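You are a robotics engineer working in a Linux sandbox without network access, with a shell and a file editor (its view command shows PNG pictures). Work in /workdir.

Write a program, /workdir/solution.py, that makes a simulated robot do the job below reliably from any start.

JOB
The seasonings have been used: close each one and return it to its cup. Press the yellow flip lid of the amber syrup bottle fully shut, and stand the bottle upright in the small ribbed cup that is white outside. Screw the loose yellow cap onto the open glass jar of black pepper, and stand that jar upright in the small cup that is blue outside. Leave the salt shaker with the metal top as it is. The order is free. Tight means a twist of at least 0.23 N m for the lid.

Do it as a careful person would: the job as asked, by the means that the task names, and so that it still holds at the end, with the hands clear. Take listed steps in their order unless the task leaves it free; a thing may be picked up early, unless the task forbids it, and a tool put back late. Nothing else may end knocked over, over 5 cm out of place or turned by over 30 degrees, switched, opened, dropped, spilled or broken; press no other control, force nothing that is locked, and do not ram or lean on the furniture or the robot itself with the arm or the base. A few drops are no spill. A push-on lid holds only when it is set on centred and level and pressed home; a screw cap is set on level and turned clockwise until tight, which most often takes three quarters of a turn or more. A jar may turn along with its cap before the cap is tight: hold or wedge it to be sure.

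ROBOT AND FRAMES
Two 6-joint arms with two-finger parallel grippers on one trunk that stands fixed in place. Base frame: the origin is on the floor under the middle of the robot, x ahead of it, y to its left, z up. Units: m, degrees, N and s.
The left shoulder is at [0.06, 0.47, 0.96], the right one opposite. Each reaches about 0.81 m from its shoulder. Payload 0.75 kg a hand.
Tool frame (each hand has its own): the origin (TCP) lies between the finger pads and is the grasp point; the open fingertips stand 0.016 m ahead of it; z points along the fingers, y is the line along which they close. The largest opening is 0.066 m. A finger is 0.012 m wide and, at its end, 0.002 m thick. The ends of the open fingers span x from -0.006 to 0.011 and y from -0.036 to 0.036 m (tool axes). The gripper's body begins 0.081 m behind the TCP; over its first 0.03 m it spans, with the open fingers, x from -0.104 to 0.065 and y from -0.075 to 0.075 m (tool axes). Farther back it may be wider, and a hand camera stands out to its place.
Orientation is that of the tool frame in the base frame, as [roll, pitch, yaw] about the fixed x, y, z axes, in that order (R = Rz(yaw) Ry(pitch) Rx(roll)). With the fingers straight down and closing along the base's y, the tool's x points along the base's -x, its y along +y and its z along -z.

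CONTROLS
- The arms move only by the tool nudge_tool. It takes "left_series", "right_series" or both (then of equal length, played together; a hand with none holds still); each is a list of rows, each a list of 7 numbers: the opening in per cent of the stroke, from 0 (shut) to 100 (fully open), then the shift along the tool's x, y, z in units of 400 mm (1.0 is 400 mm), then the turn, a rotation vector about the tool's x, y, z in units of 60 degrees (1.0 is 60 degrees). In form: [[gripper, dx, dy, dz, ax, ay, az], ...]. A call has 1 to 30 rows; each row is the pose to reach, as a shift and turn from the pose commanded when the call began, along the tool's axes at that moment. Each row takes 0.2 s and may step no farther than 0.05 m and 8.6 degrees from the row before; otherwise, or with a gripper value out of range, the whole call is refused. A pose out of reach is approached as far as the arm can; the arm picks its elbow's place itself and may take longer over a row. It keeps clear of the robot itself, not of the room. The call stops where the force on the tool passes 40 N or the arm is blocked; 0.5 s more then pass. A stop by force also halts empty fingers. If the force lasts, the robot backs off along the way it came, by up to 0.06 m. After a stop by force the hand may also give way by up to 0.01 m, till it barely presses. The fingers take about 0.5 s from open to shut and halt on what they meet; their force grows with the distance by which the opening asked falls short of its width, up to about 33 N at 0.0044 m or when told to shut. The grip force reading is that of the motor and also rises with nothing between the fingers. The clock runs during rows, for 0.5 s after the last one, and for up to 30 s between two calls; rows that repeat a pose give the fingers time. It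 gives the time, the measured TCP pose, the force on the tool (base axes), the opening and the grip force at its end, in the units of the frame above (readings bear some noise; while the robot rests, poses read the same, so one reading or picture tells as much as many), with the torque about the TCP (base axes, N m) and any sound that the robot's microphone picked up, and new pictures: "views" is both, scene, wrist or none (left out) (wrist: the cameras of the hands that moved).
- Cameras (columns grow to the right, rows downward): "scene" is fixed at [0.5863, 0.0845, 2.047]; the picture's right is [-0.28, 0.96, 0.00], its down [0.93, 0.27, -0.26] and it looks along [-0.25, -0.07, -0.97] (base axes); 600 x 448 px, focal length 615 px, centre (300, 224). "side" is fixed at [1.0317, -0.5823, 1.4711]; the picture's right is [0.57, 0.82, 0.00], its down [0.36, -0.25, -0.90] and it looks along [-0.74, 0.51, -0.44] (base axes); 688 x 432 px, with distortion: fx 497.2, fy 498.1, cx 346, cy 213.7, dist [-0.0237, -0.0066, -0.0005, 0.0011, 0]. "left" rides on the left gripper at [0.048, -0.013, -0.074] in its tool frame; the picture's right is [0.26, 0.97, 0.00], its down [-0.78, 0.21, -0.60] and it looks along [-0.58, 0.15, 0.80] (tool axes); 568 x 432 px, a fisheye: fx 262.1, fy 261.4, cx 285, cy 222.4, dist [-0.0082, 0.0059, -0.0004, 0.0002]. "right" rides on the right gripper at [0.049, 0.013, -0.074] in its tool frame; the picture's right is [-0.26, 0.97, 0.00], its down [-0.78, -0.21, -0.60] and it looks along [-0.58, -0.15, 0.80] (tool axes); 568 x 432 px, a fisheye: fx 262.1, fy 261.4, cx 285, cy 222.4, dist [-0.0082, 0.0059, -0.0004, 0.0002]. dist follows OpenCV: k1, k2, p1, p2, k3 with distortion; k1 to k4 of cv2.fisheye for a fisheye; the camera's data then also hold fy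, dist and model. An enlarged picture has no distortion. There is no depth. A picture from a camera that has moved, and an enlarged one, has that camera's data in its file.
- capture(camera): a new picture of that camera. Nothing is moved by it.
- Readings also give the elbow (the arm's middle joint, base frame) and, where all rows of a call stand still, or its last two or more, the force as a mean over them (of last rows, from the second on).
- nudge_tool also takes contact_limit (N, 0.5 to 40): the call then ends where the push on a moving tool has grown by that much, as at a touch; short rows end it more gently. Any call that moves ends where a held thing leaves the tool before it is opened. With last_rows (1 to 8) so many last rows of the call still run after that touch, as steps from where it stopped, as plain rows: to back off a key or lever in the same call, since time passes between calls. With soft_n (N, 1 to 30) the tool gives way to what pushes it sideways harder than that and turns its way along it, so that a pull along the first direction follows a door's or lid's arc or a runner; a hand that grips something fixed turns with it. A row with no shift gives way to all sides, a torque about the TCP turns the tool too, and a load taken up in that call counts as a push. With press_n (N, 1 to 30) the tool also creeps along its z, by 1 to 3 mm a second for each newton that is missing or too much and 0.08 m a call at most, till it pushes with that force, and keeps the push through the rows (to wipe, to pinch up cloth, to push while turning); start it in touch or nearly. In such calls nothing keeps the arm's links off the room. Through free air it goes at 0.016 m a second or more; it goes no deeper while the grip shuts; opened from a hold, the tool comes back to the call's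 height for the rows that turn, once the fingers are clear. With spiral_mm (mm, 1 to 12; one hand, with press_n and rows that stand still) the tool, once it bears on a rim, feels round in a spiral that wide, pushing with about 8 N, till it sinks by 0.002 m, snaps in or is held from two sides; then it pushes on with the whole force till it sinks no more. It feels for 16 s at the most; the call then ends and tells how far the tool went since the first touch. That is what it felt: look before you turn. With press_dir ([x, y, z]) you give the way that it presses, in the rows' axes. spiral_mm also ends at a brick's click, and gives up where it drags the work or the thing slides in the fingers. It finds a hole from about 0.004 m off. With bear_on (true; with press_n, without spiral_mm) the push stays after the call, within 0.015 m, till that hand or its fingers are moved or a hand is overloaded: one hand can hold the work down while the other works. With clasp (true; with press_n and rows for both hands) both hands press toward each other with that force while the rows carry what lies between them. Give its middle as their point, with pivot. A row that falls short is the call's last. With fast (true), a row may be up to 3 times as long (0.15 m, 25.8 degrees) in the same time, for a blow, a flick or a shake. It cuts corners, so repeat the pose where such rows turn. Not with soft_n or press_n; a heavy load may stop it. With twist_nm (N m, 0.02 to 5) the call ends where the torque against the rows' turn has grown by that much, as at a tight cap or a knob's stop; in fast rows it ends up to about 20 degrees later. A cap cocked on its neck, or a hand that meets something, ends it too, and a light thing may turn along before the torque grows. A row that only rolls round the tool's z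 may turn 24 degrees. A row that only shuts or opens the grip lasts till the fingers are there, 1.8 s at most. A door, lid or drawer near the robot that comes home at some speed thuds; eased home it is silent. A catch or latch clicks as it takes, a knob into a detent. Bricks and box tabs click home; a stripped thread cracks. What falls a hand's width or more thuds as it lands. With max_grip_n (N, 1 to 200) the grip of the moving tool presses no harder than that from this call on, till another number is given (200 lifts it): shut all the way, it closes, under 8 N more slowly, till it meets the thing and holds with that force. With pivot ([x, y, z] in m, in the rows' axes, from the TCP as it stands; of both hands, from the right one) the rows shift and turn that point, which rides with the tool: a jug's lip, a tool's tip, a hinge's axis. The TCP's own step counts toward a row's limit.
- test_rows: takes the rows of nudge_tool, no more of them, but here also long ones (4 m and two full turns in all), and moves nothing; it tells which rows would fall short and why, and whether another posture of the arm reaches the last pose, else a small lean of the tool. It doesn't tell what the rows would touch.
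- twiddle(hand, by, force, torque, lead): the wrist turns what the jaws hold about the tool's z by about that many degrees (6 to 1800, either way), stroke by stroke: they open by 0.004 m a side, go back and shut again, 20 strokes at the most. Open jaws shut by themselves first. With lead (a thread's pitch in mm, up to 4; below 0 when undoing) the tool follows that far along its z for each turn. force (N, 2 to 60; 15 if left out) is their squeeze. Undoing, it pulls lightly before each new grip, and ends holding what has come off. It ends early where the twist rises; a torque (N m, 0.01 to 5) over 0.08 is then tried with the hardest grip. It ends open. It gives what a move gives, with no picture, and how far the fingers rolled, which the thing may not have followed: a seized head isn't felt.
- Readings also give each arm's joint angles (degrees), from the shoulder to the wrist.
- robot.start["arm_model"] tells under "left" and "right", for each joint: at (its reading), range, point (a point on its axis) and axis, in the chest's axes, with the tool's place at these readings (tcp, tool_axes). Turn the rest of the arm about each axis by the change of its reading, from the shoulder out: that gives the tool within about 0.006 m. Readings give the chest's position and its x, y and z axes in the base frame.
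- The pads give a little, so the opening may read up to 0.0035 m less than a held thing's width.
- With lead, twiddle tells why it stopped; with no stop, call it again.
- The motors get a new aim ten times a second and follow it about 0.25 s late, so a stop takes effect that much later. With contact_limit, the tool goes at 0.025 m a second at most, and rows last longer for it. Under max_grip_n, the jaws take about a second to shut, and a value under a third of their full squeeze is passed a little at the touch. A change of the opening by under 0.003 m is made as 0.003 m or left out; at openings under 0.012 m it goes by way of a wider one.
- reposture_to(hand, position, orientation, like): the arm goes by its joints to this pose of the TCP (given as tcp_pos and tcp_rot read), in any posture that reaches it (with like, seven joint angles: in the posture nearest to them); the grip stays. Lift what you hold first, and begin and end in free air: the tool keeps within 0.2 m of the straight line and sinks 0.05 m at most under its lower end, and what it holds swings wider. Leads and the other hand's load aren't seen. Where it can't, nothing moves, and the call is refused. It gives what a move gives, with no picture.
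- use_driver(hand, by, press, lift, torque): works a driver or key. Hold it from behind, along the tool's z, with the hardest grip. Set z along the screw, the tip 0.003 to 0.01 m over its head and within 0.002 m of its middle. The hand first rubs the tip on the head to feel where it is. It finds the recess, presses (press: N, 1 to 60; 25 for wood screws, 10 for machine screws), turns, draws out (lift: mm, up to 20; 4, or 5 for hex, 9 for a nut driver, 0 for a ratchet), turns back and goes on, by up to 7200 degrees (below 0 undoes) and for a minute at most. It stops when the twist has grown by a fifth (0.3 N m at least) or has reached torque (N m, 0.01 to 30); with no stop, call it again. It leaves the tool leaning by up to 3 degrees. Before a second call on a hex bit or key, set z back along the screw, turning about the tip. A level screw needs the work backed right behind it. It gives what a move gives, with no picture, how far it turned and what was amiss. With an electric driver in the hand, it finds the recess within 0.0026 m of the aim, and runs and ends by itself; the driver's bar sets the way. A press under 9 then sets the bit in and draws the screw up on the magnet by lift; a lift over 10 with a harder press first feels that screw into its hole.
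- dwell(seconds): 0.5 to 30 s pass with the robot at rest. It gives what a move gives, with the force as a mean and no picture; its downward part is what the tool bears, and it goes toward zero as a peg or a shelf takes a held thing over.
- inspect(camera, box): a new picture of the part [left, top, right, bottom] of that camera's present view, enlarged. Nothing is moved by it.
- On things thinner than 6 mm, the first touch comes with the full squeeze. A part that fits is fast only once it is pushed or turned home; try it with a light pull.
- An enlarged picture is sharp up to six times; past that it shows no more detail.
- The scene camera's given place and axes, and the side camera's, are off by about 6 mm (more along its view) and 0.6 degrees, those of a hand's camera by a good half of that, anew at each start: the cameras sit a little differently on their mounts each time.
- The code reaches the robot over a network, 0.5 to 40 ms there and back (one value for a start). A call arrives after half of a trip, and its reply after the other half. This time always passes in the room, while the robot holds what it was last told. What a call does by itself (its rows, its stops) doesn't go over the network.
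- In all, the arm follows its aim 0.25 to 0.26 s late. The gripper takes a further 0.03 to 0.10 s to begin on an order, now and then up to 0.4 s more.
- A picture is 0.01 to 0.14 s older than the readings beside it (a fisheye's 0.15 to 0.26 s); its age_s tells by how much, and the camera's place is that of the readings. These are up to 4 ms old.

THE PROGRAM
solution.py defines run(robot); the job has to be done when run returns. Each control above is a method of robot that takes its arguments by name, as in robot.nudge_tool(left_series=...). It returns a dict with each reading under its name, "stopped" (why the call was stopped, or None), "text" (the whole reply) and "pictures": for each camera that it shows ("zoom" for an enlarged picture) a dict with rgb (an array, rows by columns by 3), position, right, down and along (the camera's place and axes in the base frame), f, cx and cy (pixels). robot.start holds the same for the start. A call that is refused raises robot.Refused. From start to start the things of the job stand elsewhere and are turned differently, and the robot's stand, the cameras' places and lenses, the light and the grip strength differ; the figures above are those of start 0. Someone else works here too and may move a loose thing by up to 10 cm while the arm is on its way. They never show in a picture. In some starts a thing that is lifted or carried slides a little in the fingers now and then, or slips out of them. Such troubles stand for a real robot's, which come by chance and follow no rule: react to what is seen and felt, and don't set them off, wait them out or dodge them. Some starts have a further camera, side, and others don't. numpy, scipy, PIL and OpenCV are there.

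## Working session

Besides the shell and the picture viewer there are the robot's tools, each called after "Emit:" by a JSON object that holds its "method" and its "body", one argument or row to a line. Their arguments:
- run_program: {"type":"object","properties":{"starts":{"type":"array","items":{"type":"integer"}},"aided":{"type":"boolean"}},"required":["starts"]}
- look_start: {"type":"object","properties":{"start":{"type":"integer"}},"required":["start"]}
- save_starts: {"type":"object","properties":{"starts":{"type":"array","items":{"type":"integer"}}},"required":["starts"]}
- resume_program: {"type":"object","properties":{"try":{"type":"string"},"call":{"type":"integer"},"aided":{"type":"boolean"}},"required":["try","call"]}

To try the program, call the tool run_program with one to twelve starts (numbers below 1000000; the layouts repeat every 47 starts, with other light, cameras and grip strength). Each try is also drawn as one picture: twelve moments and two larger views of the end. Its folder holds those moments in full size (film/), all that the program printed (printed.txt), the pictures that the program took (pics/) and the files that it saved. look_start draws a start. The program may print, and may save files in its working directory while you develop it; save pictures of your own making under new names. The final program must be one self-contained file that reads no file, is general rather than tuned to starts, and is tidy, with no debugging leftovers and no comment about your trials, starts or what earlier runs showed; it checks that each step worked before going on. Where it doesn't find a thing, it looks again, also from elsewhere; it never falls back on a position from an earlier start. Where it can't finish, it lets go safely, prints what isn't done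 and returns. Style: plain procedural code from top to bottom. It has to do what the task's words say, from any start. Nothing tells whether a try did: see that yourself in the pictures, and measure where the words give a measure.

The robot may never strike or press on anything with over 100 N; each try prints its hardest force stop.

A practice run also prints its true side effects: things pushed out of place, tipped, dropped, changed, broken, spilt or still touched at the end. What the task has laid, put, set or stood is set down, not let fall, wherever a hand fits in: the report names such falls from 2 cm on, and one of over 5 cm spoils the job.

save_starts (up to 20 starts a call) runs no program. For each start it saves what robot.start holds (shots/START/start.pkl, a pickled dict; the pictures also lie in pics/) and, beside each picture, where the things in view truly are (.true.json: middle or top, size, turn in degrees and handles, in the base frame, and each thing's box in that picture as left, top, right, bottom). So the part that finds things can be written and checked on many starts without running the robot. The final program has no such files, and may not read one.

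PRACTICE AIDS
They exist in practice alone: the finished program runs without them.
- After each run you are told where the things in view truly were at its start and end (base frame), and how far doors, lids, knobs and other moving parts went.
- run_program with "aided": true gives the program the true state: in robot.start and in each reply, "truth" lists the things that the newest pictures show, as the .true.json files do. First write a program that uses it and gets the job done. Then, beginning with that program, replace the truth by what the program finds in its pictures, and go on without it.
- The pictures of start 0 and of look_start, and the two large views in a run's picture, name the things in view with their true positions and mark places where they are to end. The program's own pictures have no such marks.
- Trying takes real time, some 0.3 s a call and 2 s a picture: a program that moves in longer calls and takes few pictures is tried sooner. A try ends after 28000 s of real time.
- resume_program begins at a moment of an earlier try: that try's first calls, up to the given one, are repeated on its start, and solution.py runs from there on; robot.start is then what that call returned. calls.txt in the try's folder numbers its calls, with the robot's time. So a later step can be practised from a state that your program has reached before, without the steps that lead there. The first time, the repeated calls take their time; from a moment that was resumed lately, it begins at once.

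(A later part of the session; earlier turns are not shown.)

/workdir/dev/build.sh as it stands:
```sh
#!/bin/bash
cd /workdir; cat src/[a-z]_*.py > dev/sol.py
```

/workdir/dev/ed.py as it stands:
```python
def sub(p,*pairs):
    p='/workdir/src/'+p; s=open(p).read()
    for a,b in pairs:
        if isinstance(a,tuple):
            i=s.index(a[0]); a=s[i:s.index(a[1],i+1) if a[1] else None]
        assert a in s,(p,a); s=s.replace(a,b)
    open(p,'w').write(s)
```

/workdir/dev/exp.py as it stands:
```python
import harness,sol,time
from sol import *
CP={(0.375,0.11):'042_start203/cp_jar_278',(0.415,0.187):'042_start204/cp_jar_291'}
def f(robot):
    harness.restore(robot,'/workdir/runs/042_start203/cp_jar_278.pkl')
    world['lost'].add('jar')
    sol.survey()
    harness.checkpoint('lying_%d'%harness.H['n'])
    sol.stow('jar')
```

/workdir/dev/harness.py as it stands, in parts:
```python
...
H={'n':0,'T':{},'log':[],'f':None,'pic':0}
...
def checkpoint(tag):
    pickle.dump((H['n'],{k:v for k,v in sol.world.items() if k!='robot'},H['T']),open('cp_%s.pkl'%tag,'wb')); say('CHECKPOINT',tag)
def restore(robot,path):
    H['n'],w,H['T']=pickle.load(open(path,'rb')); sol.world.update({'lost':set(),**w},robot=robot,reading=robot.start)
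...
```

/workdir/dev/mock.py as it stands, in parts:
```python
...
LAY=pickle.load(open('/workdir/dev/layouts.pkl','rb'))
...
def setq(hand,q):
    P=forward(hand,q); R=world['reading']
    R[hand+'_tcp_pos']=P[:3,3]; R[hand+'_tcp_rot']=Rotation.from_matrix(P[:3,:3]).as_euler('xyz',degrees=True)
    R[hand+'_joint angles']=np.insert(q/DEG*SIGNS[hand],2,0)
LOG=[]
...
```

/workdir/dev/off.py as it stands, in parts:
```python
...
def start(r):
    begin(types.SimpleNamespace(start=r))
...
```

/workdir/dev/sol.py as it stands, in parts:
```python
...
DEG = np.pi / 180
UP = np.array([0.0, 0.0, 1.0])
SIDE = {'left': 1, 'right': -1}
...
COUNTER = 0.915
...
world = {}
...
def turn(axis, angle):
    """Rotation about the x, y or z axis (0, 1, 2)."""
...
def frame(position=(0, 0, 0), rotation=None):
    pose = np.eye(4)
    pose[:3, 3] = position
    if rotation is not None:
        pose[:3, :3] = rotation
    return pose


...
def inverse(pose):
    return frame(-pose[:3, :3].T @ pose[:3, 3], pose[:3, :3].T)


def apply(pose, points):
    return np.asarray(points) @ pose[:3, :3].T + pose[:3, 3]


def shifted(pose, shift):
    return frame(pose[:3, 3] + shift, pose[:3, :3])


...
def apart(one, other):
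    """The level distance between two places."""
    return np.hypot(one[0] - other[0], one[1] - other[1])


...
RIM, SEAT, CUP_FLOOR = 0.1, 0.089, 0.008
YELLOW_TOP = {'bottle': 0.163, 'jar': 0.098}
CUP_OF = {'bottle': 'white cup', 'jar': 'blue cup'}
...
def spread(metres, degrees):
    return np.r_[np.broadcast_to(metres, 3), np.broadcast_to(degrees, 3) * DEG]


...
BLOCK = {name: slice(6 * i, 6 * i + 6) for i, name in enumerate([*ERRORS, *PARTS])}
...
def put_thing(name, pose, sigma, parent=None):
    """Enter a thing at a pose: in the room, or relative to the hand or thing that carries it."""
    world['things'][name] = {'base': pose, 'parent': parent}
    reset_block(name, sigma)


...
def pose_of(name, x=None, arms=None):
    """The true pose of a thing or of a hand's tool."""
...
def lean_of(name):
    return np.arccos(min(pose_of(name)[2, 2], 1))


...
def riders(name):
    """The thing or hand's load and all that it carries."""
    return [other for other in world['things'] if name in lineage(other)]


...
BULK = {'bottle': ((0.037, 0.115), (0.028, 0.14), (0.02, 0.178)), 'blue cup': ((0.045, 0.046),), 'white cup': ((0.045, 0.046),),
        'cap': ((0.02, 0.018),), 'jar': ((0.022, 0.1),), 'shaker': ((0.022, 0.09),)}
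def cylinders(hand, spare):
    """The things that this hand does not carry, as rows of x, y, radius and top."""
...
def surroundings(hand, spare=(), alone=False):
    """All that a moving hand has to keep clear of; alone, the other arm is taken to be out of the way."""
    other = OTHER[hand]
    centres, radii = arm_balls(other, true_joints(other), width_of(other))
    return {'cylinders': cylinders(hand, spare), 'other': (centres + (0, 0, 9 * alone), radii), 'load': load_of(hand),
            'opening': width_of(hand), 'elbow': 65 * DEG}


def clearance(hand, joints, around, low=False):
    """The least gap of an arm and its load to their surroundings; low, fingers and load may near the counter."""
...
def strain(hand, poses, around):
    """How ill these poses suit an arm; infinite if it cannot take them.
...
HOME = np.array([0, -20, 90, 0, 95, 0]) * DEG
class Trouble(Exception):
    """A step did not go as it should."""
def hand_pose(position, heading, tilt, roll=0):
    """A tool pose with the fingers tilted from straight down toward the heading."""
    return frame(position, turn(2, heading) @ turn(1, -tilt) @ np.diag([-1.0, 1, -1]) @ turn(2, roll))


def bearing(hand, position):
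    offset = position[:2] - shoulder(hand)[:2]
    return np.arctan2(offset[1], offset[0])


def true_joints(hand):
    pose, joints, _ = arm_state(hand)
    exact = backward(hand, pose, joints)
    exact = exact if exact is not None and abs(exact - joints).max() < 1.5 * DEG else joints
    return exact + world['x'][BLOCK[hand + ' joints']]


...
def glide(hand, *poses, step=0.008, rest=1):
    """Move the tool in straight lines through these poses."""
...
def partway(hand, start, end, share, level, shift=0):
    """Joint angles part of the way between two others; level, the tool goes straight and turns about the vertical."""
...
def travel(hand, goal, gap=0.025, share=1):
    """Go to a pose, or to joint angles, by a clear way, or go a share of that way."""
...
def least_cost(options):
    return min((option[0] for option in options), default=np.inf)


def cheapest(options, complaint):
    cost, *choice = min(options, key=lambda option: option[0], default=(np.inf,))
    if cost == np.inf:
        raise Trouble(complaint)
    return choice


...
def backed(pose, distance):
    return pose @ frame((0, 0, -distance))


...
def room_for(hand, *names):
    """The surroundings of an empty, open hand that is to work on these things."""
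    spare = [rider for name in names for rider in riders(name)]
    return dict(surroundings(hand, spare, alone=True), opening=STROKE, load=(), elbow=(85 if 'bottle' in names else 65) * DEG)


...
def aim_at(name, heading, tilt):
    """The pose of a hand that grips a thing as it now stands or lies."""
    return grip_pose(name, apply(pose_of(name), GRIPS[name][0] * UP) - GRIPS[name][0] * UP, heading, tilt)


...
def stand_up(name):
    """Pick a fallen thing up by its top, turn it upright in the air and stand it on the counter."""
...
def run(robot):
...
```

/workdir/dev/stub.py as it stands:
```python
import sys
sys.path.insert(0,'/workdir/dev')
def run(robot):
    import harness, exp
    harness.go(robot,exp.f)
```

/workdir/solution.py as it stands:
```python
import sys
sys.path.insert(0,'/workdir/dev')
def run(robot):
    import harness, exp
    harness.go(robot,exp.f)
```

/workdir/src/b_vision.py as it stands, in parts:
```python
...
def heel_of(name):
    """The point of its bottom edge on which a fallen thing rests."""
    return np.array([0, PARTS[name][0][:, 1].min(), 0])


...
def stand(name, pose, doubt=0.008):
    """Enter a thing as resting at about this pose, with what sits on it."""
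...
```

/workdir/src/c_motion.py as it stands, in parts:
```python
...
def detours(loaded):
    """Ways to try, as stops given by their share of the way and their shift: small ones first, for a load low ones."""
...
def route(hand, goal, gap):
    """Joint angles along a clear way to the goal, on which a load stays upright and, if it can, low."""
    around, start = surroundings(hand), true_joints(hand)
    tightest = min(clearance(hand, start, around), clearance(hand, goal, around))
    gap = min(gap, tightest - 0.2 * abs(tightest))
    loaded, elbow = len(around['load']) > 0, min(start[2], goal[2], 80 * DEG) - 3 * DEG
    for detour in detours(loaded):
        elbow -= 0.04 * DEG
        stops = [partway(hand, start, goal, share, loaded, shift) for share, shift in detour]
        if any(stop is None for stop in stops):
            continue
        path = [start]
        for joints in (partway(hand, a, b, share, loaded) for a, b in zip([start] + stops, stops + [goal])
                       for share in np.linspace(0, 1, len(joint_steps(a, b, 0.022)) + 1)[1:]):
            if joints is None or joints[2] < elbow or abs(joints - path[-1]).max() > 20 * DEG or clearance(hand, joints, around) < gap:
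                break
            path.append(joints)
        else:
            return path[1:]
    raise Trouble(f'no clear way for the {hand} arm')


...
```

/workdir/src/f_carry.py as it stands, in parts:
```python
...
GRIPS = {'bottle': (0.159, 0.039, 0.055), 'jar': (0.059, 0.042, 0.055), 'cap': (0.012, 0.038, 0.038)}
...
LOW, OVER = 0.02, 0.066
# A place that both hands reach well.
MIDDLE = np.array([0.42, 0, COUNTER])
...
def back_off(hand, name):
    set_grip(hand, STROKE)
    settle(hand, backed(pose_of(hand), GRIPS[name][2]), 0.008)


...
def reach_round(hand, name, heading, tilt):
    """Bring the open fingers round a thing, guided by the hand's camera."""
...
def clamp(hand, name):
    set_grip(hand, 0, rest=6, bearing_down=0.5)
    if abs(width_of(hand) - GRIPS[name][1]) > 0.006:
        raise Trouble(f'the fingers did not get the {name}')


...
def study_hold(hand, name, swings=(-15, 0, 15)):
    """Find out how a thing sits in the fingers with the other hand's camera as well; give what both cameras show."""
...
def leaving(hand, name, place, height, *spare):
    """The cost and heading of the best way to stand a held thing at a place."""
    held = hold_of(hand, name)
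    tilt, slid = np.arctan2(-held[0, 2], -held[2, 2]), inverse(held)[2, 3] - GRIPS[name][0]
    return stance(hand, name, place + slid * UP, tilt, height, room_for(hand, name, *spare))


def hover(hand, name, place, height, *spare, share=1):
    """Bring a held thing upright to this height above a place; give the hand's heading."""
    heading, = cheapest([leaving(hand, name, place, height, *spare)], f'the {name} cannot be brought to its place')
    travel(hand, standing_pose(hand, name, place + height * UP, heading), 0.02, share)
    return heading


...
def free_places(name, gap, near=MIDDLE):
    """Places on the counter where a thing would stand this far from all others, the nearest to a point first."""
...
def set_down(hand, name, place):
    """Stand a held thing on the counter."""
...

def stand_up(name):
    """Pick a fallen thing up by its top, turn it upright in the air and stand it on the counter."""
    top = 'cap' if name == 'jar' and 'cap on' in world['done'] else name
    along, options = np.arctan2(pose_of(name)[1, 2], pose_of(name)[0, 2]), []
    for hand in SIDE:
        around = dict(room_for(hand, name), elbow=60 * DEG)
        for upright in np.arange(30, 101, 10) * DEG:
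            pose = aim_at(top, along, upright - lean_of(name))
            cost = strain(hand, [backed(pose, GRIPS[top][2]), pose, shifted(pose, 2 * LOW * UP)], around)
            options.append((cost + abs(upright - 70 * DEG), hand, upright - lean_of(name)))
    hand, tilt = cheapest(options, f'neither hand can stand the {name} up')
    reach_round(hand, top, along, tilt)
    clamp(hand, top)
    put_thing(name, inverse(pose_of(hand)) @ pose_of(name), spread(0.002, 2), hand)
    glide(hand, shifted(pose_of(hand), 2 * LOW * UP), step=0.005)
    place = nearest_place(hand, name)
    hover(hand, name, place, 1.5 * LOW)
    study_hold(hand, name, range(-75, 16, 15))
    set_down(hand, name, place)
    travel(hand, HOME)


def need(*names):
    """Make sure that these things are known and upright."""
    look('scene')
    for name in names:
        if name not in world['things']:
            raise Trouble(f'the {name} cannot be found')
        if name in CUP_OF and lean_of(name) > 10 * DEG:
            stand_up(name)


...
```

```bash
cd /workdir; cat dev/mock.py; cat runs/043_start203/log.txt | cut -c1-260 | tail -40
```

```text
import sys,time,warnings; warnings.simplefilter('ignore'); sys.path.insert(0,'/workdir/dev')
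from off import *
LAY=pickle.load(open('/workdir/dev/layouts.pkl','rb'))
EDGE={}
def setq(hand,q):
    P=forward(hand,q); R=world['reading']
    R[hand+'_tcp_pos']=P[:3,3]; R[hand+'_tcp_rot']=Rotation.from_matrix(P[:3,:3]).as_euler('xyz',degrees=True)
    R[hand+'_joint angles']=np.insert(q/DEG*SIGNS[hand],2,0)
LOG=[]
def play(hand,path,rest=1,bearing_down=0):
    if path: setq(hand,path[-1]-world['x'][BLOCK[hand+' joints']])
    return 'click'
def set_grip(hand,w,rest=2,bearing_down=0):
    if w==0:
        for n in GRIPS:
            if n in world['things'] and np.linalg.norm(apply(pose_of(n),GRIPS[n][0]*UP)-apply(pose_of(hand),PAD))<0.008: w=GRIPS[n][1]
    world['reading'][hand+'_gripper_width']=w; return w
def press(hand,force,rows=6,roll=0,**o):
    held=[n for n,t in world['things'].items() if t['parent']==hand]
    if held:
        n=held[0]; p=place_of(n); z=COUNTER
        for c,h in (('white cup',CUP_FLOOR),('blue cup',CUP_FLOOR),('jar',SEAT)):
            if c!=n and np.linalg.norm((place_of(c)-p)[:2])<0.02 and p[2]>COUNTER+h-0.003: z=max(z,COUNTER+h)
        glide(hand,shifted(pose_of(hand),(z-p[2])*UP))
    return {'text':'click','stopped':'torque' if roll else None}
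sol.play=play; sol.set_grip=set_grip; sol.press=press
sol.look=lambda c:{n:1 for n in world['things']}
sol.limit_grip=lambda *a:None
sol.measure_lid=lambda h:0
sol.measure_hold=lambda h,n:{n:1 for n in world['things']}
sol.tighten=lambda h:True
sol.constrain=lambda *a:None
_ch=sol.cheapest
def ch(options,complaint):
    r=_ch(options,complaint); LOG.append('%.1f'%min(o[0] for o in options)); return r
sol.cheapest=ch
_pick=sol.pick
def pick(name,options):
    o=min(options,key=lambda o:o[0],default=None)
    if o: LOG.append('[%s %s%d]'%(name,o[1][0],round(o[2]/DEG)))
    return _pick(name,options)
sol.pick=pick
_hold=sol.hold_jar
def hold(h):
    if world['things']['jar']['parent']!=h: LOG.append('hold %s@%.2f,%.2f'%(h[0],*place_of('jar')[:2]))
    _hold(h)
sol.hold_jar=hold
def one(s,jitter=None):
    r=pickle.load(open(f'/workdir/shots/{s}/start.pkl','rb')); start(r); world['reading']=dict(r)
    e,T=LAY[s]; T=dict(T); e=min((0.292,0.338,0.382),key=lambda a:abs(a-e-0.004)) if s!=6 else 0.338
    fill={'blue cup':(0.5,0.42),'white cup':(0.5,-0.3),'cap':(0.5,0.12),'shaker':(0.55,-0.42)}
    for n in fill:
        if n not in T: T[n]=frame((*fill[n],COUNTER))
    if jitter is not None:
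        n=jitter.choice(['bottle','jar','cap','blue cup','white cup'])
        while True:
            a=jitter.uniform(0,7); p=T[n][:3,3]+jitter.uniform(0.04,0.1)*np.array([np.cos(a),np.sin(a),0])
            if p[0]>e+BULK[n][0][0] and all(m==n or np.linalg.norm(p-T[m][:3,3])>BULK[n][0][0]+BULK[m][0][0]+0.02 for m in T): break
        T[n]=frame(p,T[n][:3,:3]); LOG.append('%s->%.2f,%.2f'%(n,*p[:2]))
    for n,p in T.items(): stand(n,p,0.001)
    put_thing('lid',lid_pose(80*DEG),spread(0.001,1),'bottle'); world['edge']=e
    if jitter is not None:
        for h in SIDE:
            world['x'][BLOCK[h+' foot']][:3]=jitter.normal((0,0,0.003),(0.005,0.005,0.003)); world['x'][BLOCK[h+' joints']]=jitter.normal(0,(0.7,0.4,0.5,2.5,2,2.5))*DEG
        world['edge']+=jitter.uniform(-0.002,0.01)
    for h in SIDE: setq(h,HOME-world['x'][BLOCK[h+' joints']])
    ok=True
    for name,step,_ in STEPS:
        try: step(); world['done'].add(name)
        except Trouble as t: LOG.append(f'** {name}: {t}'); ok=False; break
    return ok
if __name__=='__main__':
    args=sys.argv[1:]; jit=args and args[0].startswith('j')
    for s in [int(a) for a in args[bool(jit):]] or range(47):
        LOG.clear(); t=time.time(); one(s,np.random.default_rng(s+1000*int(args[0][1:])) if jit else None); print(s,' '.join(LOG),'%.0fs'%(time.time()-t),flush=True)
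[295] LOOK 285 left left .88/1.0 blue .88/1.0 cap .96/.7 jar .59/.8 white .57/.4 | err  bo(5.0 -1.7) bl(1.1 -0.0) wh(4.6 -2.1) sh(10.1 -1.6) ja(30.3 -41.1)  HELD jar(-4 1 -1) tilt 90/90 HELD cap(-4 1 -1) tilt 89/90
[295] LOOK 281 left left .95/1.0 blue .84/1.0 cap .93/1.0 jar .59/.6 | err  bo(4.8 -1.1) bl(2.4 0.2) wh(4.4 -1.4) sh(9.0 -1.2) ja(31.1 -40.6)  HELD jar(-3 1 -1) tilt 90/90 HELD cap(-2 1 -0) tilt 89/90
[295] LOOK 285 left left .85/1.0 blue .87/1.0 cap .94/.7 jar .66/.7 white .60/.5 | err  bo(4.3 -1.2) bl(-0.5 0.5) wh(3.9 -1.5) sh(9.9 -1.0) ja(29.1 -40.3)  HELD jar(-5 1 -1) tilt 90/90 HELD cap(-5 1 -1) tilt 89/90
[295] LOOK 281 left left .95/1.0 blue .84/1.0 cap .95/1.0 jar .58/.6 | err  bo(4.6 -0.9) bl(1.2 0.1) wh(4.3 -1.2) sh(9.3 -0.7) ja(30.2 -40.2)  HELD jar(-4 1 -1) tilt 90/90 HELD cap(-3 1 -0) tilt 89/90
[295] LOOK 283 left left .87/1.0 blue .86/1.0 cap .91/.8 jar .54/.6 | err  bo(4.6 -0.8) bl(1.9 -0.2) wh(4.4 -1.1) sh(9.0 -0.6) ja(30.5 -40.5)  HELD jar(-3 1 -1) tilt 90/90 HELD cap(-3 1 -0) tilt 89/90
[295] LOOK 289 right right .83/1.0 bottle .81/.5 lid .71/.9 blue .65/.3 jar .28/.3 white .73/.6 shaker .61/1.0 | err  bo(4.5 -0.7) bl(2.3 0.8) wh(4.3 -1.1) sh(9.1 -3.5) ja(30.9 -40.0)  HELD jar(-3 2 -1) tilt 90/90 HELD cap(-2 2 -0) tilt 89/90
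[295] LOOK 291 right right .85/1.0 bottle .71/.4 lid .67/.9 blue .62/.3 cap .66/.5 jar .48/.8 | err  bo(4.2 -0.8) bl(2.1 1.4) wh(3.4 -1.4) sh(6.9 -4.4) ja(30.4 -39.1)  HELD jar(-3 3 -1) tilt 90/90 HELD cap(-2 3 -1) tilt 89/90
[295] LOOK 293 right right .81/1.0 bottle .93/.5 lid .70/.9 blue .84/.9 cap .89/.6 jar .68/.9 white .70/.4 shaker .60/.8 | err  bo(5.1 -0.6) bl(2.6 2.1) wh(4.9 -1.3) sh(10.4 -4.0) ja(31.3 -38.1)  HELD jar(-3 4 -1) tilt 90/90 HELD cap(-3 3 -1) tilt 89/90
[295] LOOK 291 right right .84/1.0 bottle .79/.4 lid .72/.9 blue .65/.3 cap .68/.6 jar .45/.8 | err  bo(4.7 -1.2) bl(2.3 0.6) wh(4.3 -1.3) sh(9.1 -1.3) ja(30.7 -39.7)  HELD jar(-3 2 -1) tilt 90/90 HELD cap(-2 2 -1) tilt 89/90
[295] LOOK 293 right right .80/1.0 bottle .91/.5 lid .72/.9 blue .85/.9 cap .85/.6 jar .68/.9 white .69/.4 shaker .60/.8 | err  bo(5.1 -0.2) bl(3.4 1.2) wh(5.7 -0.8) sh(9.9 -0.2) ja(32.1 -38.7)  HELD jar(-3 2 -1) tilt 90/90 HELD cap(-2 1 -1) tilt 89/90
[295] LOOK 289 right right .86/1.0 bottle .84/.5 lid .57/.9 blue .66/.3 jar .25/.3 white .73/.7 shaker .59/1.0 | err  bo(4.9 -0.4) bl(2.7 1.2) wh(4.7 -1.2) sh(8.4 -1.9) ja(31.3 -38.7)  HELD jar(-3 3 -1) tilt 90/90 HELD cap(-2 2 -1) tilt 89/90
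[295] LOOK 293 right right .80/1.0 bottle .92/.5 lid .73/.9 blue .82/.9 cap .87/.7 jar .68/.8 white .71/.4 shaker .59/.9 | err  bo(4.9 -1.6) bl(2.2 1.1) wh(4.3 -1.7) sh(9.0 -1.9) ja(30.9 -39.3)  HELD jar(-3 3 -1) tilt 90/90 HELD cap(-3 2 -1) tilt 89/90
[295] LOOK 289 right right .86/1.0 bottle .80/.5 lid .57/.9 blue .69/.3 jar .28/.3 white .71/.6 shaker .60/1.0 | err  bo(4.6 -0.4) bl(2.6 1.2) wh(4.6 -0.9) sh(9.5 -2.4) ja(31.4 -39.1)  HELD jar(-2 2 -1) tilt 90/90 HELD cap(-2 2 -1) tilt 89/90
[295] LOOK 291 right right .85/1.0 bottle .71/.4 lid .65/.9 blue .64/.3 cap .72/.6 jar .49/.8 | err  bo(4.9 -0.5) bl(2.8 1.2) wh(4.5 -1.2) sh(9.2 -2.9) ja(31.4 -38.8)  HELD jar(-3 3 -1) tilt 90/90 HELD cap(-2 2 -1) tilt 89/90
[295] CHECKPOINT lying_295
[296] LOOK 296 scene lid .89/.8 blue .84/1.0 cap .83/.7 jar .58/.8 white .72/.6 shaker .42/.9 | err  bo(4.9 -0.7) bl(2.9 1.1) wh(4.7 -1.3) sh(8.4 -2.0) ja(31.4 -38.8)  HELD jar(-3 3 -1) tilt 90/90 HELD cap(-2 2 -1) tilt 89/90
[296] >> stand_up jar
[296] Traceback (most recent call last):
  File "/workdir/dev/harness.py", line 76, in go
    try: f(spy)
         ~^^^^^
  File "/workdir/dev/exp.py", line 9, in f
    sol.stow('jar')
    ~~~~~~~~^^^^^^^
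  File "/workdir/dev/sol.py", line 1629, in stow
    need(name, cup)
    ~~~~^^^^^^^^^^^
  File "/workdir/dev/sol.py", line 1600, in need
    stand_up(name)
    ~~~~~~~~^^^^^^
  File "/workdir/dev/harness.py", line 97, in g
    say('>>',name,*[x if isinstance(x,str) else '%.0f'%(x/DEG) for x in a if isinstance(x,(str,float))]); r=f(*a,**k)
                                                                                                            ~^^^^^^^^
  File "/workdir/dev/sol.py", line 1581, in stand_up
    hand, tilt = cheapest(options, f'neither hand can stand the {name} up')
                 ~~~~~~~~^^^^^^^^^^^^^^^^^^^^^^^^^^^^^^^^^^^^^^^^^^^^^^^^^^
  File "/workdir/dev/sol.py", line 1192, in cheapest
    raise Trouble(complaint)
sol.Trouble: neither hand can stand the jar up
```

```bash
cd /workdir/dev; cat ed.py; cat > t22.py <<'EOF'
import mock
from mock import *
sol.study_hold=lambda h,n,s=None:{n:1 for n in world['things']}
sol.look=lambda c,v=None:{n:1 for n in world['things']}
def setup(s,rng,name):
    r=pickle.load(open(f'/workdir/shots/{s}/start.pkl','rb')); start(r); world['reading']=dict(r)
    e,T=LAY[s]; T=dict(T); e=min((0.292,0.338,0.382),key=lambda a:abs(a-e-0.004)) if s!=6 else 0.338
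    fill={'blue cup':(0.5,0.42),'white cup':(0.5,-0.3),'cap':(0.5,0.12),'shaker':(0.55,-0.42)}
    for n in fill:
        if n not in T: T[n]=frame((*fill[n],COUNTER))
    world['done']|={'lid'}
    if name=='jar':
        world['done']|={'cap on','cap','bottle'}; del T['cap']; T['bottle']=shifted(T['white cup'],CUP_FLOOR*UP)
    for n,p in T.items(): stand(n,p,0.001)
    world['edge']=e
    x,y,rad,_=cylinders(None,riders(name)).T
    while True:
        a=rng.uniform(0,7); c=T[CUP_OF[name]][:3,3]; p=c+(T[name][:3,3]-c)*rng.uniform(0,1)**2+rng.normal(0,0.04,3)*(1,1,0)
        P=frame(p-heel_of(name)[1]*UP,turn(2,a)@turn(0,90*DEG)); pts=apply(P,np.outer(np.linspace(0,YELLOW_TOP[name],5),UP))
        if pts[:,0].min()>e and (np.hypot(pts[:,:1]-x,pts[:,1:2]-y)-rad).min()>BULK[name][0][0]: break
    stand(name,P,0.001)
    for h in SIDE: setq(h,HOME-world['x'][BLOCK[h+' joints']])
    return P
if __name__=='__main__':
  for name in ('jar','bottle'):
    n=0
    for s in range(int(sys.argv[1]),int(sys.argv[2])):
        LOG.clear(); t=time.time(); P=setup(s%47,np.random.default_rng(s),name)
        try: sol.stand_up(name); res='ok'; n+=1
        except Trouble as e: res=str(e)
        print(name,s,'%.2f %.2f %4d'%(*apply(P,YELLOW_TOP[name]*UP)[:2],np.arctan2(P[1,2],P[0,2])/DEG),res,' '.join(LOG),'%.0fs'%(time.time()-t),flush=True)
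    print(name,n)
EOF
bash build.sh; timeout 500 python t22.py 0 24
```

```text
def sub(p,*pairs):
    p='/workdir/src/'+p; s=open(p).read()
    for a,b in pairs:
        if isinstance(a,tuple):
            i=s.index(a[0]); a=s[i:s.index(a[1],i+1) if a[1] else None]
        assert a in s,(p,a); s=s.replace(a,b)
    open(p,'w').write(s)
jar 0 0.52 0.12  -83 ok 5.4 1.5 1.5 5s
jar 1 0.42 0.06  115 no clear way for the left arm 0.0 0.7 4s
jar 2 0.48 0.17   14 ok 1.7 1.3 1.3 3s
jar 3 0.43 -0.06  -89 no clear way for the right arm 4.1 0.5 4s
jar 4 0.55 0.05  -71 neither hand can stand the jar up  0s
jar 5 0.44 0.10 -127 ok 1.1 1.5 1.5 7s
jar 6 0.54 0.30   42 ok 0.4 0.5 0.5 4s
jar 7 0.30 -0.02  131 ok 0.0 0.8 0.7 3s
jar 8 0.49 0.08   41 neither hand can stand the jar up  0s
jar 9 0.44 0.37 -100 ok 0.1 0.8 0.8 4s
jar 10 0.58 0.28  -35 ok 0.9 1.9 1.9 5s
jar 11 0.60 0.24  -38 ok 4.8 1.5 1.5 5s
jar 12 0.73 0.23   10 neither hand can stand the jar up  0s
jar 13 0.41 -0.02 -103 no clear way for the right arm 0.1 0.8 3s
jar 14 0.31 0.38 -150 ok 3.1 0.0 0.0 4s
jar 15 0.58 -0.09  -31 neither hand can stand the jar up  0s
jar 16 0.56 -0.05  -81 neither hand can stand the jar up  0s
jar 17 0.55 0.06   11 neither hand can stand the jar up  0s
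jar 18 0.53 0.25   70 neither hand can stand the jar up  0s
jar 19 0.39 0.27   78 ok 1.0 2.0 2.0 5s
jar 20 0.38 0.27  166 ok 0.1 0.8 0.8 0s
jar 21 0.31 0.23 -136 ok 0.1 0.8 0.8 8s
jar 22 0.53 -0.01  -53 neither hand can stand the jar up  0s
jar 23 0.38 0.09 -171 no clear way for the left arm 0.1 0.7 6s
jar 12
bottle 0 0.36 -0.39 -122 ok 0.1 0.7 0.7 3s
bottle 1 0.39 -0.07  115 ok 2.1 0.0 0.0 3s
bottle 2 0.68 -0.13   -9 neither hand can stand the bottle up  0s
bottle 3 0.55 -0.18  -89 neither hand can stand the bottle up  0s
bottle 4 0.51 -0.45  -73 ok 0.6 0.0 0.0 3s
bottle 5 0.37 -0.26 -127 ok 0.1 0.8 0.8 3s
bottle 6 0.34 -0.03  125 ok 0.4 0.4 0.3 2s
bottle 7 0.68 -0.07   17 neither hand can stand the bottle up  0s
bottle 8 0.59 0.02   41 neither hand can stand the bottle up  0s
bottle 9 0.50 -0.21  -82 ok 0.9 0.6 0.6 2s
bottle 10 0.55 -0.06  -35 neither hand can stand the bottle up  0s
bottle 11 0.76 -0.33  -30 neither hand can stand the bottle up  0s
bottle 12 0.70 0.07   10 neither hand can stand the bottle up  0s
bottle 13 0.57 -0.39 -103 ok 0.7 0.0 0.0 2s
bottle 14 0.34 -0.22 -150 ok 0.0 0.8 0.8 1s
bottle 15 0.62 -0.38  -31 ok 2.1 0.0 0.0 3s
bottle 16 0.40 -0.19  137 ok 0.1 0.9 0.8 1s
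bottle 17 0.30 -0.39 -123 ok 0.1 0.6 0.6 4s
bottle 18 0.30 -0.04  136 ok 0.1 0.8 0.8 2s
bottle 19 0.48 -0.09  -38 neither hand can stand the bottle up  0s
bottle 20 0.75 -0.13   17 neither hand can stand the bottle up  0s
bottle 21 0.31 -0.25 -136 neither hand can stand the bottle up  0s
bottle 22 0.67 -0.21  -53 neither hand can stand the bottle up  0s
bottle 23 0.48 -0.04   76 neither hand can stand the bottle up  0s
bottle 12
```

```bash
cd /workdir/dev; cat > t23.py <<'EOF'
from t22 import *
def opts(name,flips,ups):
    top = 'cap' if name == 'jar' else name
    along, options = np.arctan2(pose_of(name)[1, 2], pose_of(name)[0, 2]), []
    for hand in SIDE:
        around = dict(room_for(hand, name), elbow=60 * DEG)
        for flip in flips:
          for upright in ups[flip] * DEG:
            tilt=upright-(1-2*flip)*lean_of(name)
            pose = aim_at(top, along+np.pi*flip, tilt)
            cost = strain(hand, [backed(pose, GRIPS[top][2]), pose, shifted(pose, 2 * LOW * UP)], around)
            if cost<np.inf: options.append((round(cost,1),hand[0],flip,round(upright/DEG)))
    return sorted(options)
for name in ('jar','bottle'):
    c=np.zeros(4)
    for s in range(100):
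        P=setup(s%47,np.random.default_rng(s),name)
        a=opts(name,(0,),{0:np.arange(30,101,10)}); b=opts(name,(1,),{1:np.arange(-75,-29,10)}); d=opts(name,(0,1),{0:np.arange(110,151,10),1:np.arange(-135,-79,10)})
        e=opts(name,(0,),{0:np.arange(110,121,10)})
        c+=[bool(a),bool(a or b),bool(a or b or e),bool(a or b or d)]
    print(name,c)
EOF
timeout 550 python t23.py
```

```text
jar [71. 76. 88. 94.]
bottle [46. 50. 63. 81.]
```

```bash
cd /workdir/dev; cat > t24.py <<'EOF'
from t22 import *
np.set_printoptions(precision=0,suppress=True,linewidth=200)
_r=sol.route
def route(hand,goal,gap):
    try: return _r(hand,goal,gap)
    except Trouble:
        s=true_joints(hand); ar=surroundings(hand)
        print(' start',s/DEG,'goal',goal/DEG,'cl %.3f %.3f'%(clearance(hand,s,ar),clearance(hand,goal,ar)))
        for sh in np.linspace(0,1,11):
            j=partway(hand,s,goal,sh,True)
            print('   ',None if j is None else (j/DEG,round(clearance(hand,j,ar),3)))
        raise
sol.route=route
for s in (1,3,13,23):
    P=setup(s%47,np.random.default_rng(s),'jar')
    try: sol.stand_up('jar')
    except Trouble as e: print(e)
EOF
timeout 550 python t24.py
```

```text
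 start [ -46.   23.   74.   -7.   63. -160.] goal [-57.   6. 111. -77. -22.  67.] cl 0.051 0.030
    (array([ -46.,   23.,   74.,   -7.,   63., -160.]), np.float64(0.051))
    (array([ -46.,   29.,   62.,   -9.,   78., -140.]), np.float64(0.056))
    (array([ -47.,   36.,   48.,   -5.,   92., -124.]), np.float64(0.049))
    (array([ -50.,   42.,   37.,    3.,  102., -107.]), np.float64(0.041))
    (array([-54.,  40.,  41.,  14.,  99., -87.]), np.float64(0.031))
    (array([-58.,  30.,  59.,  24.,  83., -72.]), np.float64(0.023))
    (array([-59.,  19.,  78.,  32.,  62., -61.]), np.float64(0.017))
    (array([ -58.,   12.,   93., -141.,  -41.,  123.]), np.float64(0.016))
    (array([ -57.,    7.,  103., -127.,  -26.,  116.]), np.float64(0.018))
    (array([ -57.,    6.,  108., -101.,  -20.,   92.]), np.float64(0.023))
    (array([-57.,   6., 111., -77., -22.,  67.]), np.float64(0.03))
no clear way for the left arm
 start [ 48.  43.  38.  -0.  99. 137.] goal [ 56.  13. 117.  34. -45. -26.] cl 0.031 0.030
    (array([ 48.,  43.,  38.,  -0.,  99., 137.]), np.float64(0.031))
    (array([ 50.,  50.,  24.,  -6., 109., 120.]), np.float64(0.042))
    (array([ 53.,  52.,  21., -14., 111., 102.]), np.float64(0.049))
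    (array([ 56.,  42.,  39., -23.,  98.,  88.]), np.float64(0.041))
    (array([ 59.,  31.,  61., -33.,  80.,  78.]), np.float64(0.031))
    (array([ 60.,  20.,  82., -44.,  57.,  73.]), np.float64(0.023))
    (array([ 58.,  13.,  99., -61.,  35.,  78.]), np.float64(0.018))
    (array([ 55.,   9., 109.,  81., -20., -72.]), np.float64(0.017))
    (array([ 53.,   9., 114.,  37., -23., -31.]), np.float64(0.019))
    (array([ 53.,  11., 117.,  28., -34., -22.]), np.float64(0.024))
    (array([ 56.,  13., 117.,  34., -45., -26.]), np.float64(0.03))
no clear way for the right arm
 start [ 49.  31.  63.  10.  69. 150.] goal [ 61.   9. 106.  80. -22. -71.] cl 0.046 0.030
    (array([ 49.,  31.,  63.,  10.,  69., 150.]), np.float64(0.046))
    (array([ 49.,  38.,  47.,  10.,  85., 133.]), np.float64(0.043))
    (array([ 51.,  49.,  25.,   5., 103., 118.]), np.float64(0.049))
    None
    (array([ 57.,  51.,  19., -14., 108.,  78.]), np.float64(0.031))
    (array([ 61.,  34.,  51., -22.,  83.,  64.]), np.float64(0.023))
    (array([ 61.,  23.,  73., -29.,  60.,  54.]), np.float64(0.017))
    (array([  61.,   15.,   88.,  145.,  -40., -129.]), np.float64(0.016))
    (array([  60.,   11.,   97.,  132.,  -25., -122.]), np.float64(0.018))
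    (array([ 60.,  10., 103., 106., -19., -97.]), np.float64(0.023))
    (array([ 61.,   9., 106.,  80., -22., -71.]), np.float64(0.03))
no clear way for the right arm
 start [-57.  21.  78.  19.  73. 110.] goal [-40.  -4. 123.  73. -24. -63.] cl 0.051 0.030
    (array([-57.,  21.,  78.,  19.,  73., 110.]), np.float64(0.051))
    (array([-55.,  25.,  70.,  13.,  83., 101.]), np.float64(0.056))
    (array([-52.,  27.,  64.,   6.,  89.,  91.]), np.float64(0.049))
    (array([-49.,  26.,  64.,  -3.,  89.,  80.]), np.float64(0.041))
    (array([-45.,  22.,  71., -13.,  82.,  68.]), np.float64(0.031))
    (array([-42.,  14.,  83., -21.,  68.,  58.]), np.float64(0.023))
    (array([-41.,   6.,  97., -28.,  51.,  52.]), np.float64(0.017))
    (array([ -42.,    1.,  108.,  143.,  -34., -129.]), np.float64(0.016))
    (array([ -43.,   -3.,  115.,  126.,  -22., -116.]), np.float64(0.018))
    (array([-42.,  -4., 120.,  95., -19., -85.]), np.float64(0.023))
    (array([-40.,  -4., 123.,  73., -24., -63.]), np.float64(0.03))
no clear way for the left arm
```

```bash
cd /workdir/dev; cat > /tmp/e.py <<'EOF'
from ed import sub
sub('f_carry.py', (('def stand_up(name):','def need(*names):'), '''def grasp_fallen(name):
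    """Grip a fallen thing by its top and raise it a little; give the hand and its tilt."""
    top = 'cap' if name == 'jar' and 'cap on' in world['done'] else name
    along, options = np.arctan2(pose_of(name)[1, 2], pose_of(name)[0, 2]), []
    for hand in SIDE:
        around = dict(room_for(hand, name), elbow=60 * DEG)
        for upright in np.arange(30, 151, 10) * DEG:
            pose = aim_at(top, along, upright - lean_of(name))
            cost = strain(hand, [backed(pose, GRIPS[top][2]), pose, shifted(pose, LOW * UP)], around)
            options.append((cost + abs(upright - 70 * DEG) + 3 * (upright > STEEP), hand, upright - lean_of(name)))
    hand, tilt = cheapest(options, f'neither hand reaches the fallen {name}')
    reach_round(hand, top, along, tilt)
    clamp(hand, top)
    put_thing(name, inverse(pose_of(hand)) @ pose_of(name), spread(0.002, 2), hand)
    glide(hand, shifted(pose_of(hand), LOW * UP), step=0.005)
    return hand, tilt


def stand_up(name):
    """Bring a fallen thing near and stand it on the counter; if the hold does not allow that, lay it down there."""
    hand, tilt = grasp_fallen(name)
    steep, around, options = tilt + lean_of(name) > STEEP, surroundings(hand, alone=True), []
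    for place in free_places(name, 0.04, pose_of(hand)[:3, 3])[:150]:
        poses = [hand_pose((*place[:2], pose_of(hand)[2, 3]), bearing(hand, place), each) for each in (tilt, 0)]
        cost = strain(hand, poses[:1 + steep], around) + 10 * apart(place, pose_of(hand)[:3, 3])
        if cost < least_cost(options):
            options.append((cost + (0 if steep else leaving(hand, name, place, LOW)[0]), place, poses[0]))
    place, pose = cheapest(options, f'there is no room to stand the {name} up')
    travel(hand, pose, 0.01)
    if steep:
        glide(hand, shifted(pose, -LOW * UP), step=0.004)
        world['lost'].add(name)
        release(hand, name, COUNTER)
        raise Trouble(f'the {name} needs another hold')
    hover(hand, name, place, 1.5 * LOW)
    study_hold(hand, name, range(-75, 16, 15))
    set_down(hand, name, place)
    travel(hand, HOME)


'''),
('''# A place that both hands''','''# The tilt beyond which a hand cannot stand a thing on the counter.
STEEP = 105 * DEG
# A place that both hands'''))
EOF
cp ../src/f_carry.py /tmp/f_carry_before.py; PYTHONPATH=. python /tmp/e.py; bash build.sh; cat > t25.py <<'EOF'
from t22 import *
_rel=sol.release
def release(hand,name,floor):
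    if name in world['lost']:
        P=pose_of(name); stand(name,P,0.001); world['lost'].clear(); back_off(hand,name)
    else: _rel(hand,name,floor)
sol.release=release
for name in sys.argv[3:]:
    n=0
    for s in range(int(sys.argv[1]),int(sys.argv[2])):
        LOG.clear(); t=time.time(); P=setup(s%47,np.random.default_rng(s),name); res=''
        for k in range(2):
            try: sol.stand_up(name); res+='ok'; n+=1; break
            except Trouble as e:
                res+=str(e)+'; '
                if 'another' not in str(e): break
                for h in SIDE: travel(h,HOME)
        print(name,s,'%.2f %.2f %4d'%(*apply(P,YELLOW_TOP[name]*UP)[:2],np.arctan2(P[1,2],P[0,2])/DEG),res,' '.join(LOG),'%.0fs'%(time.time()-t),flush=True)
    print(name,n)
EOF
(timeout 550 python t25.py 0 24 jar > /tmp/a.txt 2>&1 &  timeout 550 python t25.py 0 24 bottle > /tmp/b.txt 2>&1; wait); cat /tmp/a.txt /tmp/b.txt
```

```text
jar 0 0.52 0.12  -83 ok 4.0 1.9 1.5 1.5 4s
jar 1 0.42 0.06  115 ok 0.0 1.7 0.7 0.7 6s
jar 2 0.48 0.17   14 ok 1.7 1.1 0.1 0.1 3s
jar 3 0.43 -0.06  -89 ok 3.9 0.6 0.0 0.0 4s
jar 4 0.55 0.05  -71 the jar needs another hold; ok 4.7 2.0 0.9 0.3 0.0 0.0 4s
jar 5 0.44 0.10 -127 ok 1.0 1.5 1.5 1.5 4s
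jar 6 0.54 0.30   42 ok 0.4 0.5 0.0 0.0 3s
jar 7 0.30 -0.02  131 ok 0.0 2.2 0.7 0.7 4s
jar 8 0.49 0.08   41 the jar needs another hold; ok 5.1 7.9 0.8 1.7 1.5 1.5 5s
jar 9 0.44 0.37 -100 ok 0.1 0.8 0.8 0.8 5s
jar 10 0.58 0.28  -35 ok 0.7 1.9 1.5 1.5 4s
jar 11 0.60 0.24  -38 ok 3.1 1.9 1.5 1.5 4s
jar 12 0.73 0.23   10 neither hand reaches the fallen jar;   0s
jar 13 0.41 -0.02 -103 ok 0.1 3.4 0.7 0.7 5s
jar 14 0.31 0.38 -150 ok 3.1 1.1 0.0 0.0 4s
jar 15 0.58 -0.09  -31 neither hand reaches the fallen jar;   0s
jar 16 0.56 -0.05  -81 neither hand reaches the fallen jar;   0s
jar 17 0.55 0.06   11 the jar needs another hold; ok 5.4 3.0 0.5 0.2 0.0 0.0 3s
jar 18 0.53 0.25   70 the jar needs another hold; ok 7.2 0.9 0.4 0.1 0.1 0.1 3s
jar 19 0.39 0.27   78 ok 1.0 2.0 1.5 1.5 4s
jar 20 0.38 0.27  166 no clear way for the left arm;  0.1 0.9 0.8 11s
jar 21 0.31 0.23 -136 no clear way for the left arm;  0.1 1.0 0.8 11s
jar 22 0.53 -0.01  -53 the jar needs another hold; ok 4.6 2.3 0.5 1.5 1.5 1.5 4s
jar 23 0.38 0.09 -171 ok 0.1 1.3 0.7 0.7 6s
jar 19
bottle 0 0.36 -0.39 -122 ok 0.1 1.3 0.7 0.7 3s
bottle 1 0.39 -0.07  115 ok 2.1 0.3 0.0 0.0 3s
bottle 2 0.68 -0.13   -9 the bottle needs another hold; ok 8.3 6.7 0.5 0.3 0.0 0.0 7s
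bottle 3 0.55 -0.18  -89 neither hand reaches the fallen bottle;   0s
bottle 4 0.51 -0.45  -73 ok 0.6 0.4 0.0 0.0 3s
bottle 5 0.37 -0.26 -127 ok 0.1 0.8 0.8 0.8 3s
bottle 6 0.34 -0.03  125 there is no room to stand the bottle up;  0.4 0s
bottle 7 0.68 -0.07   17 the bottle needs another hold; ok 7.4 3.9 1.3 0.1 0.0 0.0 4s
bottle 8 0.59 0.02   41 neither hand reaches the fallen bottle;   0s
bottle 9 0.50 -0.21  -82 ok 0.9 0.4 0.0 0.0 3s
bottle 10 0.55 -0.06  -35 the bottle needs another hold; ok 5.4 3.6 0.5 0.1 0.0 0.0 3s
bottle 11 0.76 -0.33  -30 neither hand reaches the fallen bottle;   0s
bottle 12 0.70 0.07   10 neither hand reaches the fallen bottle;   0s
bottle 13 0.57 -0.39 -103 ok 0.7 0.1 0.0 0.0 3s
bottle 14 0.34 -0.22 -150 ok 0.0 0.8 0.8 0.8 3s
bottle 15 0.62 -0.38  -31 ok 2.0 0.3 0.0 0.0 2s
bottle 16 0.40 -0.19  137 ok 0.1 1.2 0.9 0.8 3s
bottle 17 0.30 -0.39 -123 ok 0.1 0.9 0.6 0.6 3s
bottle 18 0.30 -0.04  136 ok 0.1 2.5 0.9 0.8 3s
bottle 19 0.48 -0.09  -38 the bottle needs another hold; ok 4.7 11.3 0.6 2.1 0.5 0.5 3s
bottle 20 0.75 -0.13   17 neither hand reaches the fallen bottle;   0s
bottle 21 0.31 -0.25 -136 neither hand reaches the fallen bottle;   0s
bottle 22 0.67 -0.21  -53 neither hand reaches the fallen bottle;   0s
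bottle 23 0.48 -0.04   76 the bottle needs another hold; ok 4.0 0.9 0.5 0.0 0.0 0.0 3s
bottle 16
```

```bash
cd /workdir/dev; cat > /tmp/e.py <<'EOF'
from ed import sub
sub('c_motion.py', ('''    loaded, elbow = len(around['load']) > 0, min(start[2], goal[2], 80 * DEG) - 3 * DEG
    for detour in detours(loaded):
''','''    loaded = any(name in BULK and lean_of(name) < 30 * DEG for name in riders(hand))
    elbow = min(start[2], goal[2], 80 * DEG) - 3 * DEG
    for detour in detours(loaded):
'''),("on which a load stays upright and, if it can, low.","on which an upright load stays so and, if it can, low."))
EOF
PYTHONPATH=. python /tmp/e.py; bash build.sh; (timeout 550 python t25.py 18 40 jar > /tmp/a.txt 2>&1 &  timeout 550 python t25.py 18 40 bottle > /tmp/b.txt 2>&1; wait); cat /tmp/a.txt /tmp/b.txt | cut -c1-90
```

```text
jar 18 0.53 0.25   70 the jar needs another hold; ok 7.2 0.9 0.4 0.1 0.1 0.1 0s
jar 19 0.39 0.27   78 ok 1.0 2.0 1.5 1.5 1s
jar 20 0.38 0.27  166 ok 0.1 0.9 0.8 0.8 1s
jar 21 0.31 0.23 -136 ok 0.1 1.0 0.8 0.8 0s
jar 22 0.53 -0.01  -53 the jar needs another hold; ok 4.6 2.3 0.5 1.5 1.5 1.5 1s
jar 23 0.38 0.09 -171 ok 0.1 1.3 0.7 0.7 0s
jar 24 0.44 0.13  138 neither hand reaches the fallen jar;   0s
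jar 25 0.60 0.09  -25 the jar needs another hold; ok 4.4 1.7 1.8 0.0 0.0 0.0 0s
jar 26 0.48 0.44  107 ok 0.1 0.8 0.7 0.7 0s
jar 27 0.36 0.22 -170 ok 0.3 0.9 0.7 0.7 1s
jar 28 0.30 -0.01 -108 ok 0.0 1.8 0.7 0.7 0s
jar 29 0.55 0.20  -69 ok 1.5 1.8 1.5 1.5 1s
jar 30 0.44 0.28 -142 ok 0.1 0.8 0.7 0.7 0s
jar 31 0.39 0.28  -90 ok 0.1 0.9 0.8 0.8 0s
jar 32 0.53 -0.07  -60 the jar needs another hold; ok 6.2 12.7 1.3 1.8 1.5 1.5 1s
jar 33 0.59 0.24    7 ok 2.7 2.9 1.5 1.5 1s
jar 34 0.53 -0.06  -88 there is no room to stand the jar up;  0.9 0s
jar 35 0.58 0.13  -24 the jar needs another hold; ok 3.9 1.2 0.4 0.1 0.0 0.0 0s
jar 36 0.47 0.26  -81 ok 0.1 0.9 0.7 0.7 0s
jar 37 0.39 0.20   90 ok 0.1 0.8 0.7 0.7 0s
jar 38 0.51 0.05  -74 the jar needs another hold; ok 4.1 1.1 0.4 0.1 0.0 0.0 0s
jar 39 0.45 0.26 -132 ok 0.4 1.4 0.8 0.8 1s
jar 20
bottle 18 0.30 -0.04  136 ok 0.1 2.5 0.9 0.8 1s
bottle 19 0.48 -0.09  -38 the bottle needs another hold; ok 4.7 11.3 0.6 2.1 0.5 0.5 0s
bottle 20 0.75 -0.13   17 neither hand reaches the fallen bottle;   0s
bottle 21 0.31 -0.25 -136 neither hand reaches the fallen bottle;   0s
bottle 22 0.67 -0.21  -53 neither hand reaches the fallen bottle;   0s
bottle 23 0.48 -0.04   76 the bottle needs another hold; ok 4.0 0.9 0.5 0.0 0.0 0.0 1s
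bottle 24 0.39 -0.05  138 ok 0.2 4.3 0.6 0.6 1s
bottle 25 0.55 -0.56  -25 ok 0.3 3.1 0.0 0.0 0s
bottle 26 0.38 0.05  107 the bottle needs another hold; ok 4.6 1.1 0.5 0.0 0.0 0.0 1s
bottle 27 0.54 -0.12   52 the bottle needs another hold; ok 5.9 2.2 0.5 0.1 0.0 0.0 1s
bottle 28 0.53 -0.02   42 the bottle needs another hold; ok 4.1 1.4 0.5 0.0 0.0 0.0 1s
bottle 29 0.64 -0.15  -15 neither hand reaches the fallen bottle;   0s
bottle 30 0.65 -0.03   10 the bottle needs another hold; ok 9.8 8.9 0.6 0.2 0.0 0.0 1s
bottle 31 0.36 0.12  146 ok 0.1 1.3 0.9 0.8 2s
bottle 32 0.54 -0.24  -25 ok 0.6 1.8 0.0 0.0 1s
bottle 33 0.40 0.05   71 ok 2.5 1.1 0.6 0.4 0s
bottle 34 0.60 -0.36  -88 ok 2.5 2.1 0.5 0.5 1s
bottle 35 0.68 -0.02   45 the bottle needs another hold; ok 12.0 4.0 1.0 0.1 0.0 0.0 0s
bottle 36 0.39 0.11  100 ok 0.1 1.4 0.9 0.8 0s
bottle 37 0.58 0.02   56 the bottle needs another hold; ok 5.6 3.4 0.5 0.1 0.0 0.0 1s
bottle 38 0.49 -0.30  -74 ok 0.6 0.2 0.0 0.0 0s
bottle 39 0.42 -0.30 -127 ok 0.1 0.9 0.8 0.8 0s
bottle 18
```

```bash
cd /workdir; tail -3 runs/043_start203/calls.txt | cut -c1-200; ls runs/042_*/cp_* ; cat > dev/exp_resume.py <<'EOF'
import harness,sol
from sol import *
CP='/workdir/runs/043_start203/cp_lying_295.pkl'
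def f(robot):
    harness.restore(robot,CP)
    sol.begin=lambda robot:None
    fh,sv=sol.free_hands,sol.survey
    def once():
        sol.free_hands,sol.survey=fh,sv
    sol.free_hands=lambda:None; sol.survey=once
    su=sol.stand_up
    def s(name):
        harness.checkpoint('lying%s_%d'%(name,harness.H['n'])); su(name)
    sol.stand_up=s
    sol.run(robot)
EOF
cp dev/exp_resume.py dev/exp.py; cp dev/stub.py solution.py
```

```text
294 488.2 s nudge_tool
295 489.8 s nudge_tool
296 513.6 s capture
runs/042_start203/cp_bottle_36.pkl
runs/042_start203/cp_bottle_81.pkl
runs/042_start203/cp_cap_192.pkl
runs/042_start203/cp_capon_118.pkl
runs/042_start203/cp_jar_233.pkl
runs/042_start203/cp_jar_278.pkl
runs/042_start203/cp_jar_304.pkl
runs/042_start203/cp_jar_330.pkl
runs/042_start203/cp_lid_21.pkl
runs/042_start204/cp_bottle_37.pkl
runs/042_start204/cp_bottle_87.pkl
runs/042_start204/cp_cap_200.pkl
runs/042_start204/cp_capon_126.pkl
runs/042_start204/cp_jar_245.pkl
runs/042_start204/cp_jar_291.pkl
runs/042_start204/cp_jar_317.pkl
runs/042_start204/cp_jar_343.pkl
runs/042_start204/cp_lid_21.pkl
runs/042_start205/cp_bottle_108.pkl
runs/042_start205/cp_bottle_128.pkl
runs/042_start205/cp_bottle_37.pkl
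runs/042_start205/cp_bottle_88.pkl
runs/042_start205/cp_cap_226.pkl
runs/042_start205/cp_capon_148.pkl
runs/042_start205/cp_jar_270.pkl
runs/042_start205/cp_jar_335.pkl
runs/042_start205/cp_jar_355.pkl
runs/042_start205/cp_jar_375.pkl
runs/042_start205/cp_lid_21.pkl
runs/042_start205/cp_lyingbottle_109.pkl
runs/042_start205/cp_lyingbottle_129.pkl
runs/042_start205/cp_lyingbottle_89.pkl
runs/042_start205/cp_lyingjar_356.pkl
runs/042_start205/cp_lyingjar_376.pkl
```

Emit:
{"method": "resume_program", "body": {
  "try": "043_start203",
  "call": 295,
  "aided": true
}}

```text
start 203: the program ran to its end; ended at 608 s after 63 calls; force stops 0; side effects: spice tipped; spice was dropped, not set down; picture: runs/044_start203/film.png
truly, at the start (base frame, m): cane syrup bottle flip lid middle [0.517, -0.245, 1.102], turned to 80.0 degrees (shut 0.0, open 150.0); cane syrup bottle middle [0.507, -0.229, 0.998], turned -150.0 degrees; fat dish top [0.381, -0.247, 0.923], turned -102.0 degrees; spice jar middle [0.5, -0.119, 0.965], turned 19.0 degrees; ramekin top [0.434, 0.164, 0.923], turned -99.0 degrees; salt shaker middle [0.5, -0.534, 0.959], turned -90.0 degrees; drippings dish middle [0.381, -0.247, 0.938], turned -102.0 degrees; ramekin middle [0.434, 0.164, 0.938], turned -99.0 degrees
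truly, at the end (base frame, m): cane syrup bottle flip lid middle [0.38, -0.244, 1.094], turned to -0.0 degrees (shut 0.0, open 150.0); cane syrup bottle middle [0.381, -0.244, 1.006], turned -144.0 degrees; fat dish top [0.381, -0.247, 0.923], turned -102.0 degrees; spice jar middle [0.375, 0.11, 0.937], turned 35.0 degrees; ramekin top [0.434, 0.164, 0.923], turned -99.0 degrees; salt shaker middle [0.5, -0.534, 0.959], turned -90.0 degrees; drippings dish middle [0.381, -0.247, 0.938], turned -102.0 degrees; lid middle [0.349, 0.146, 0.937], turned 35.0 degrees; ramekin middle [0.434, 0.164, 0.938], turned -99.0 degrees
truly, parts that move: cane syrup bottle flip lid turns from 0 (shut) to 150 (open) degrees: 80 at the start, -0 to 80 on the way, -0 at the end
Starting afresh: neither hand reaches the fallen jar
Starting afresh: neither hand reaches the fallen jar
Starting afresh: neither hand reaches the fallen jar
Starting afresh: neither hand reaches the fallen jar
Not done: the jar is not in the blue cup
```

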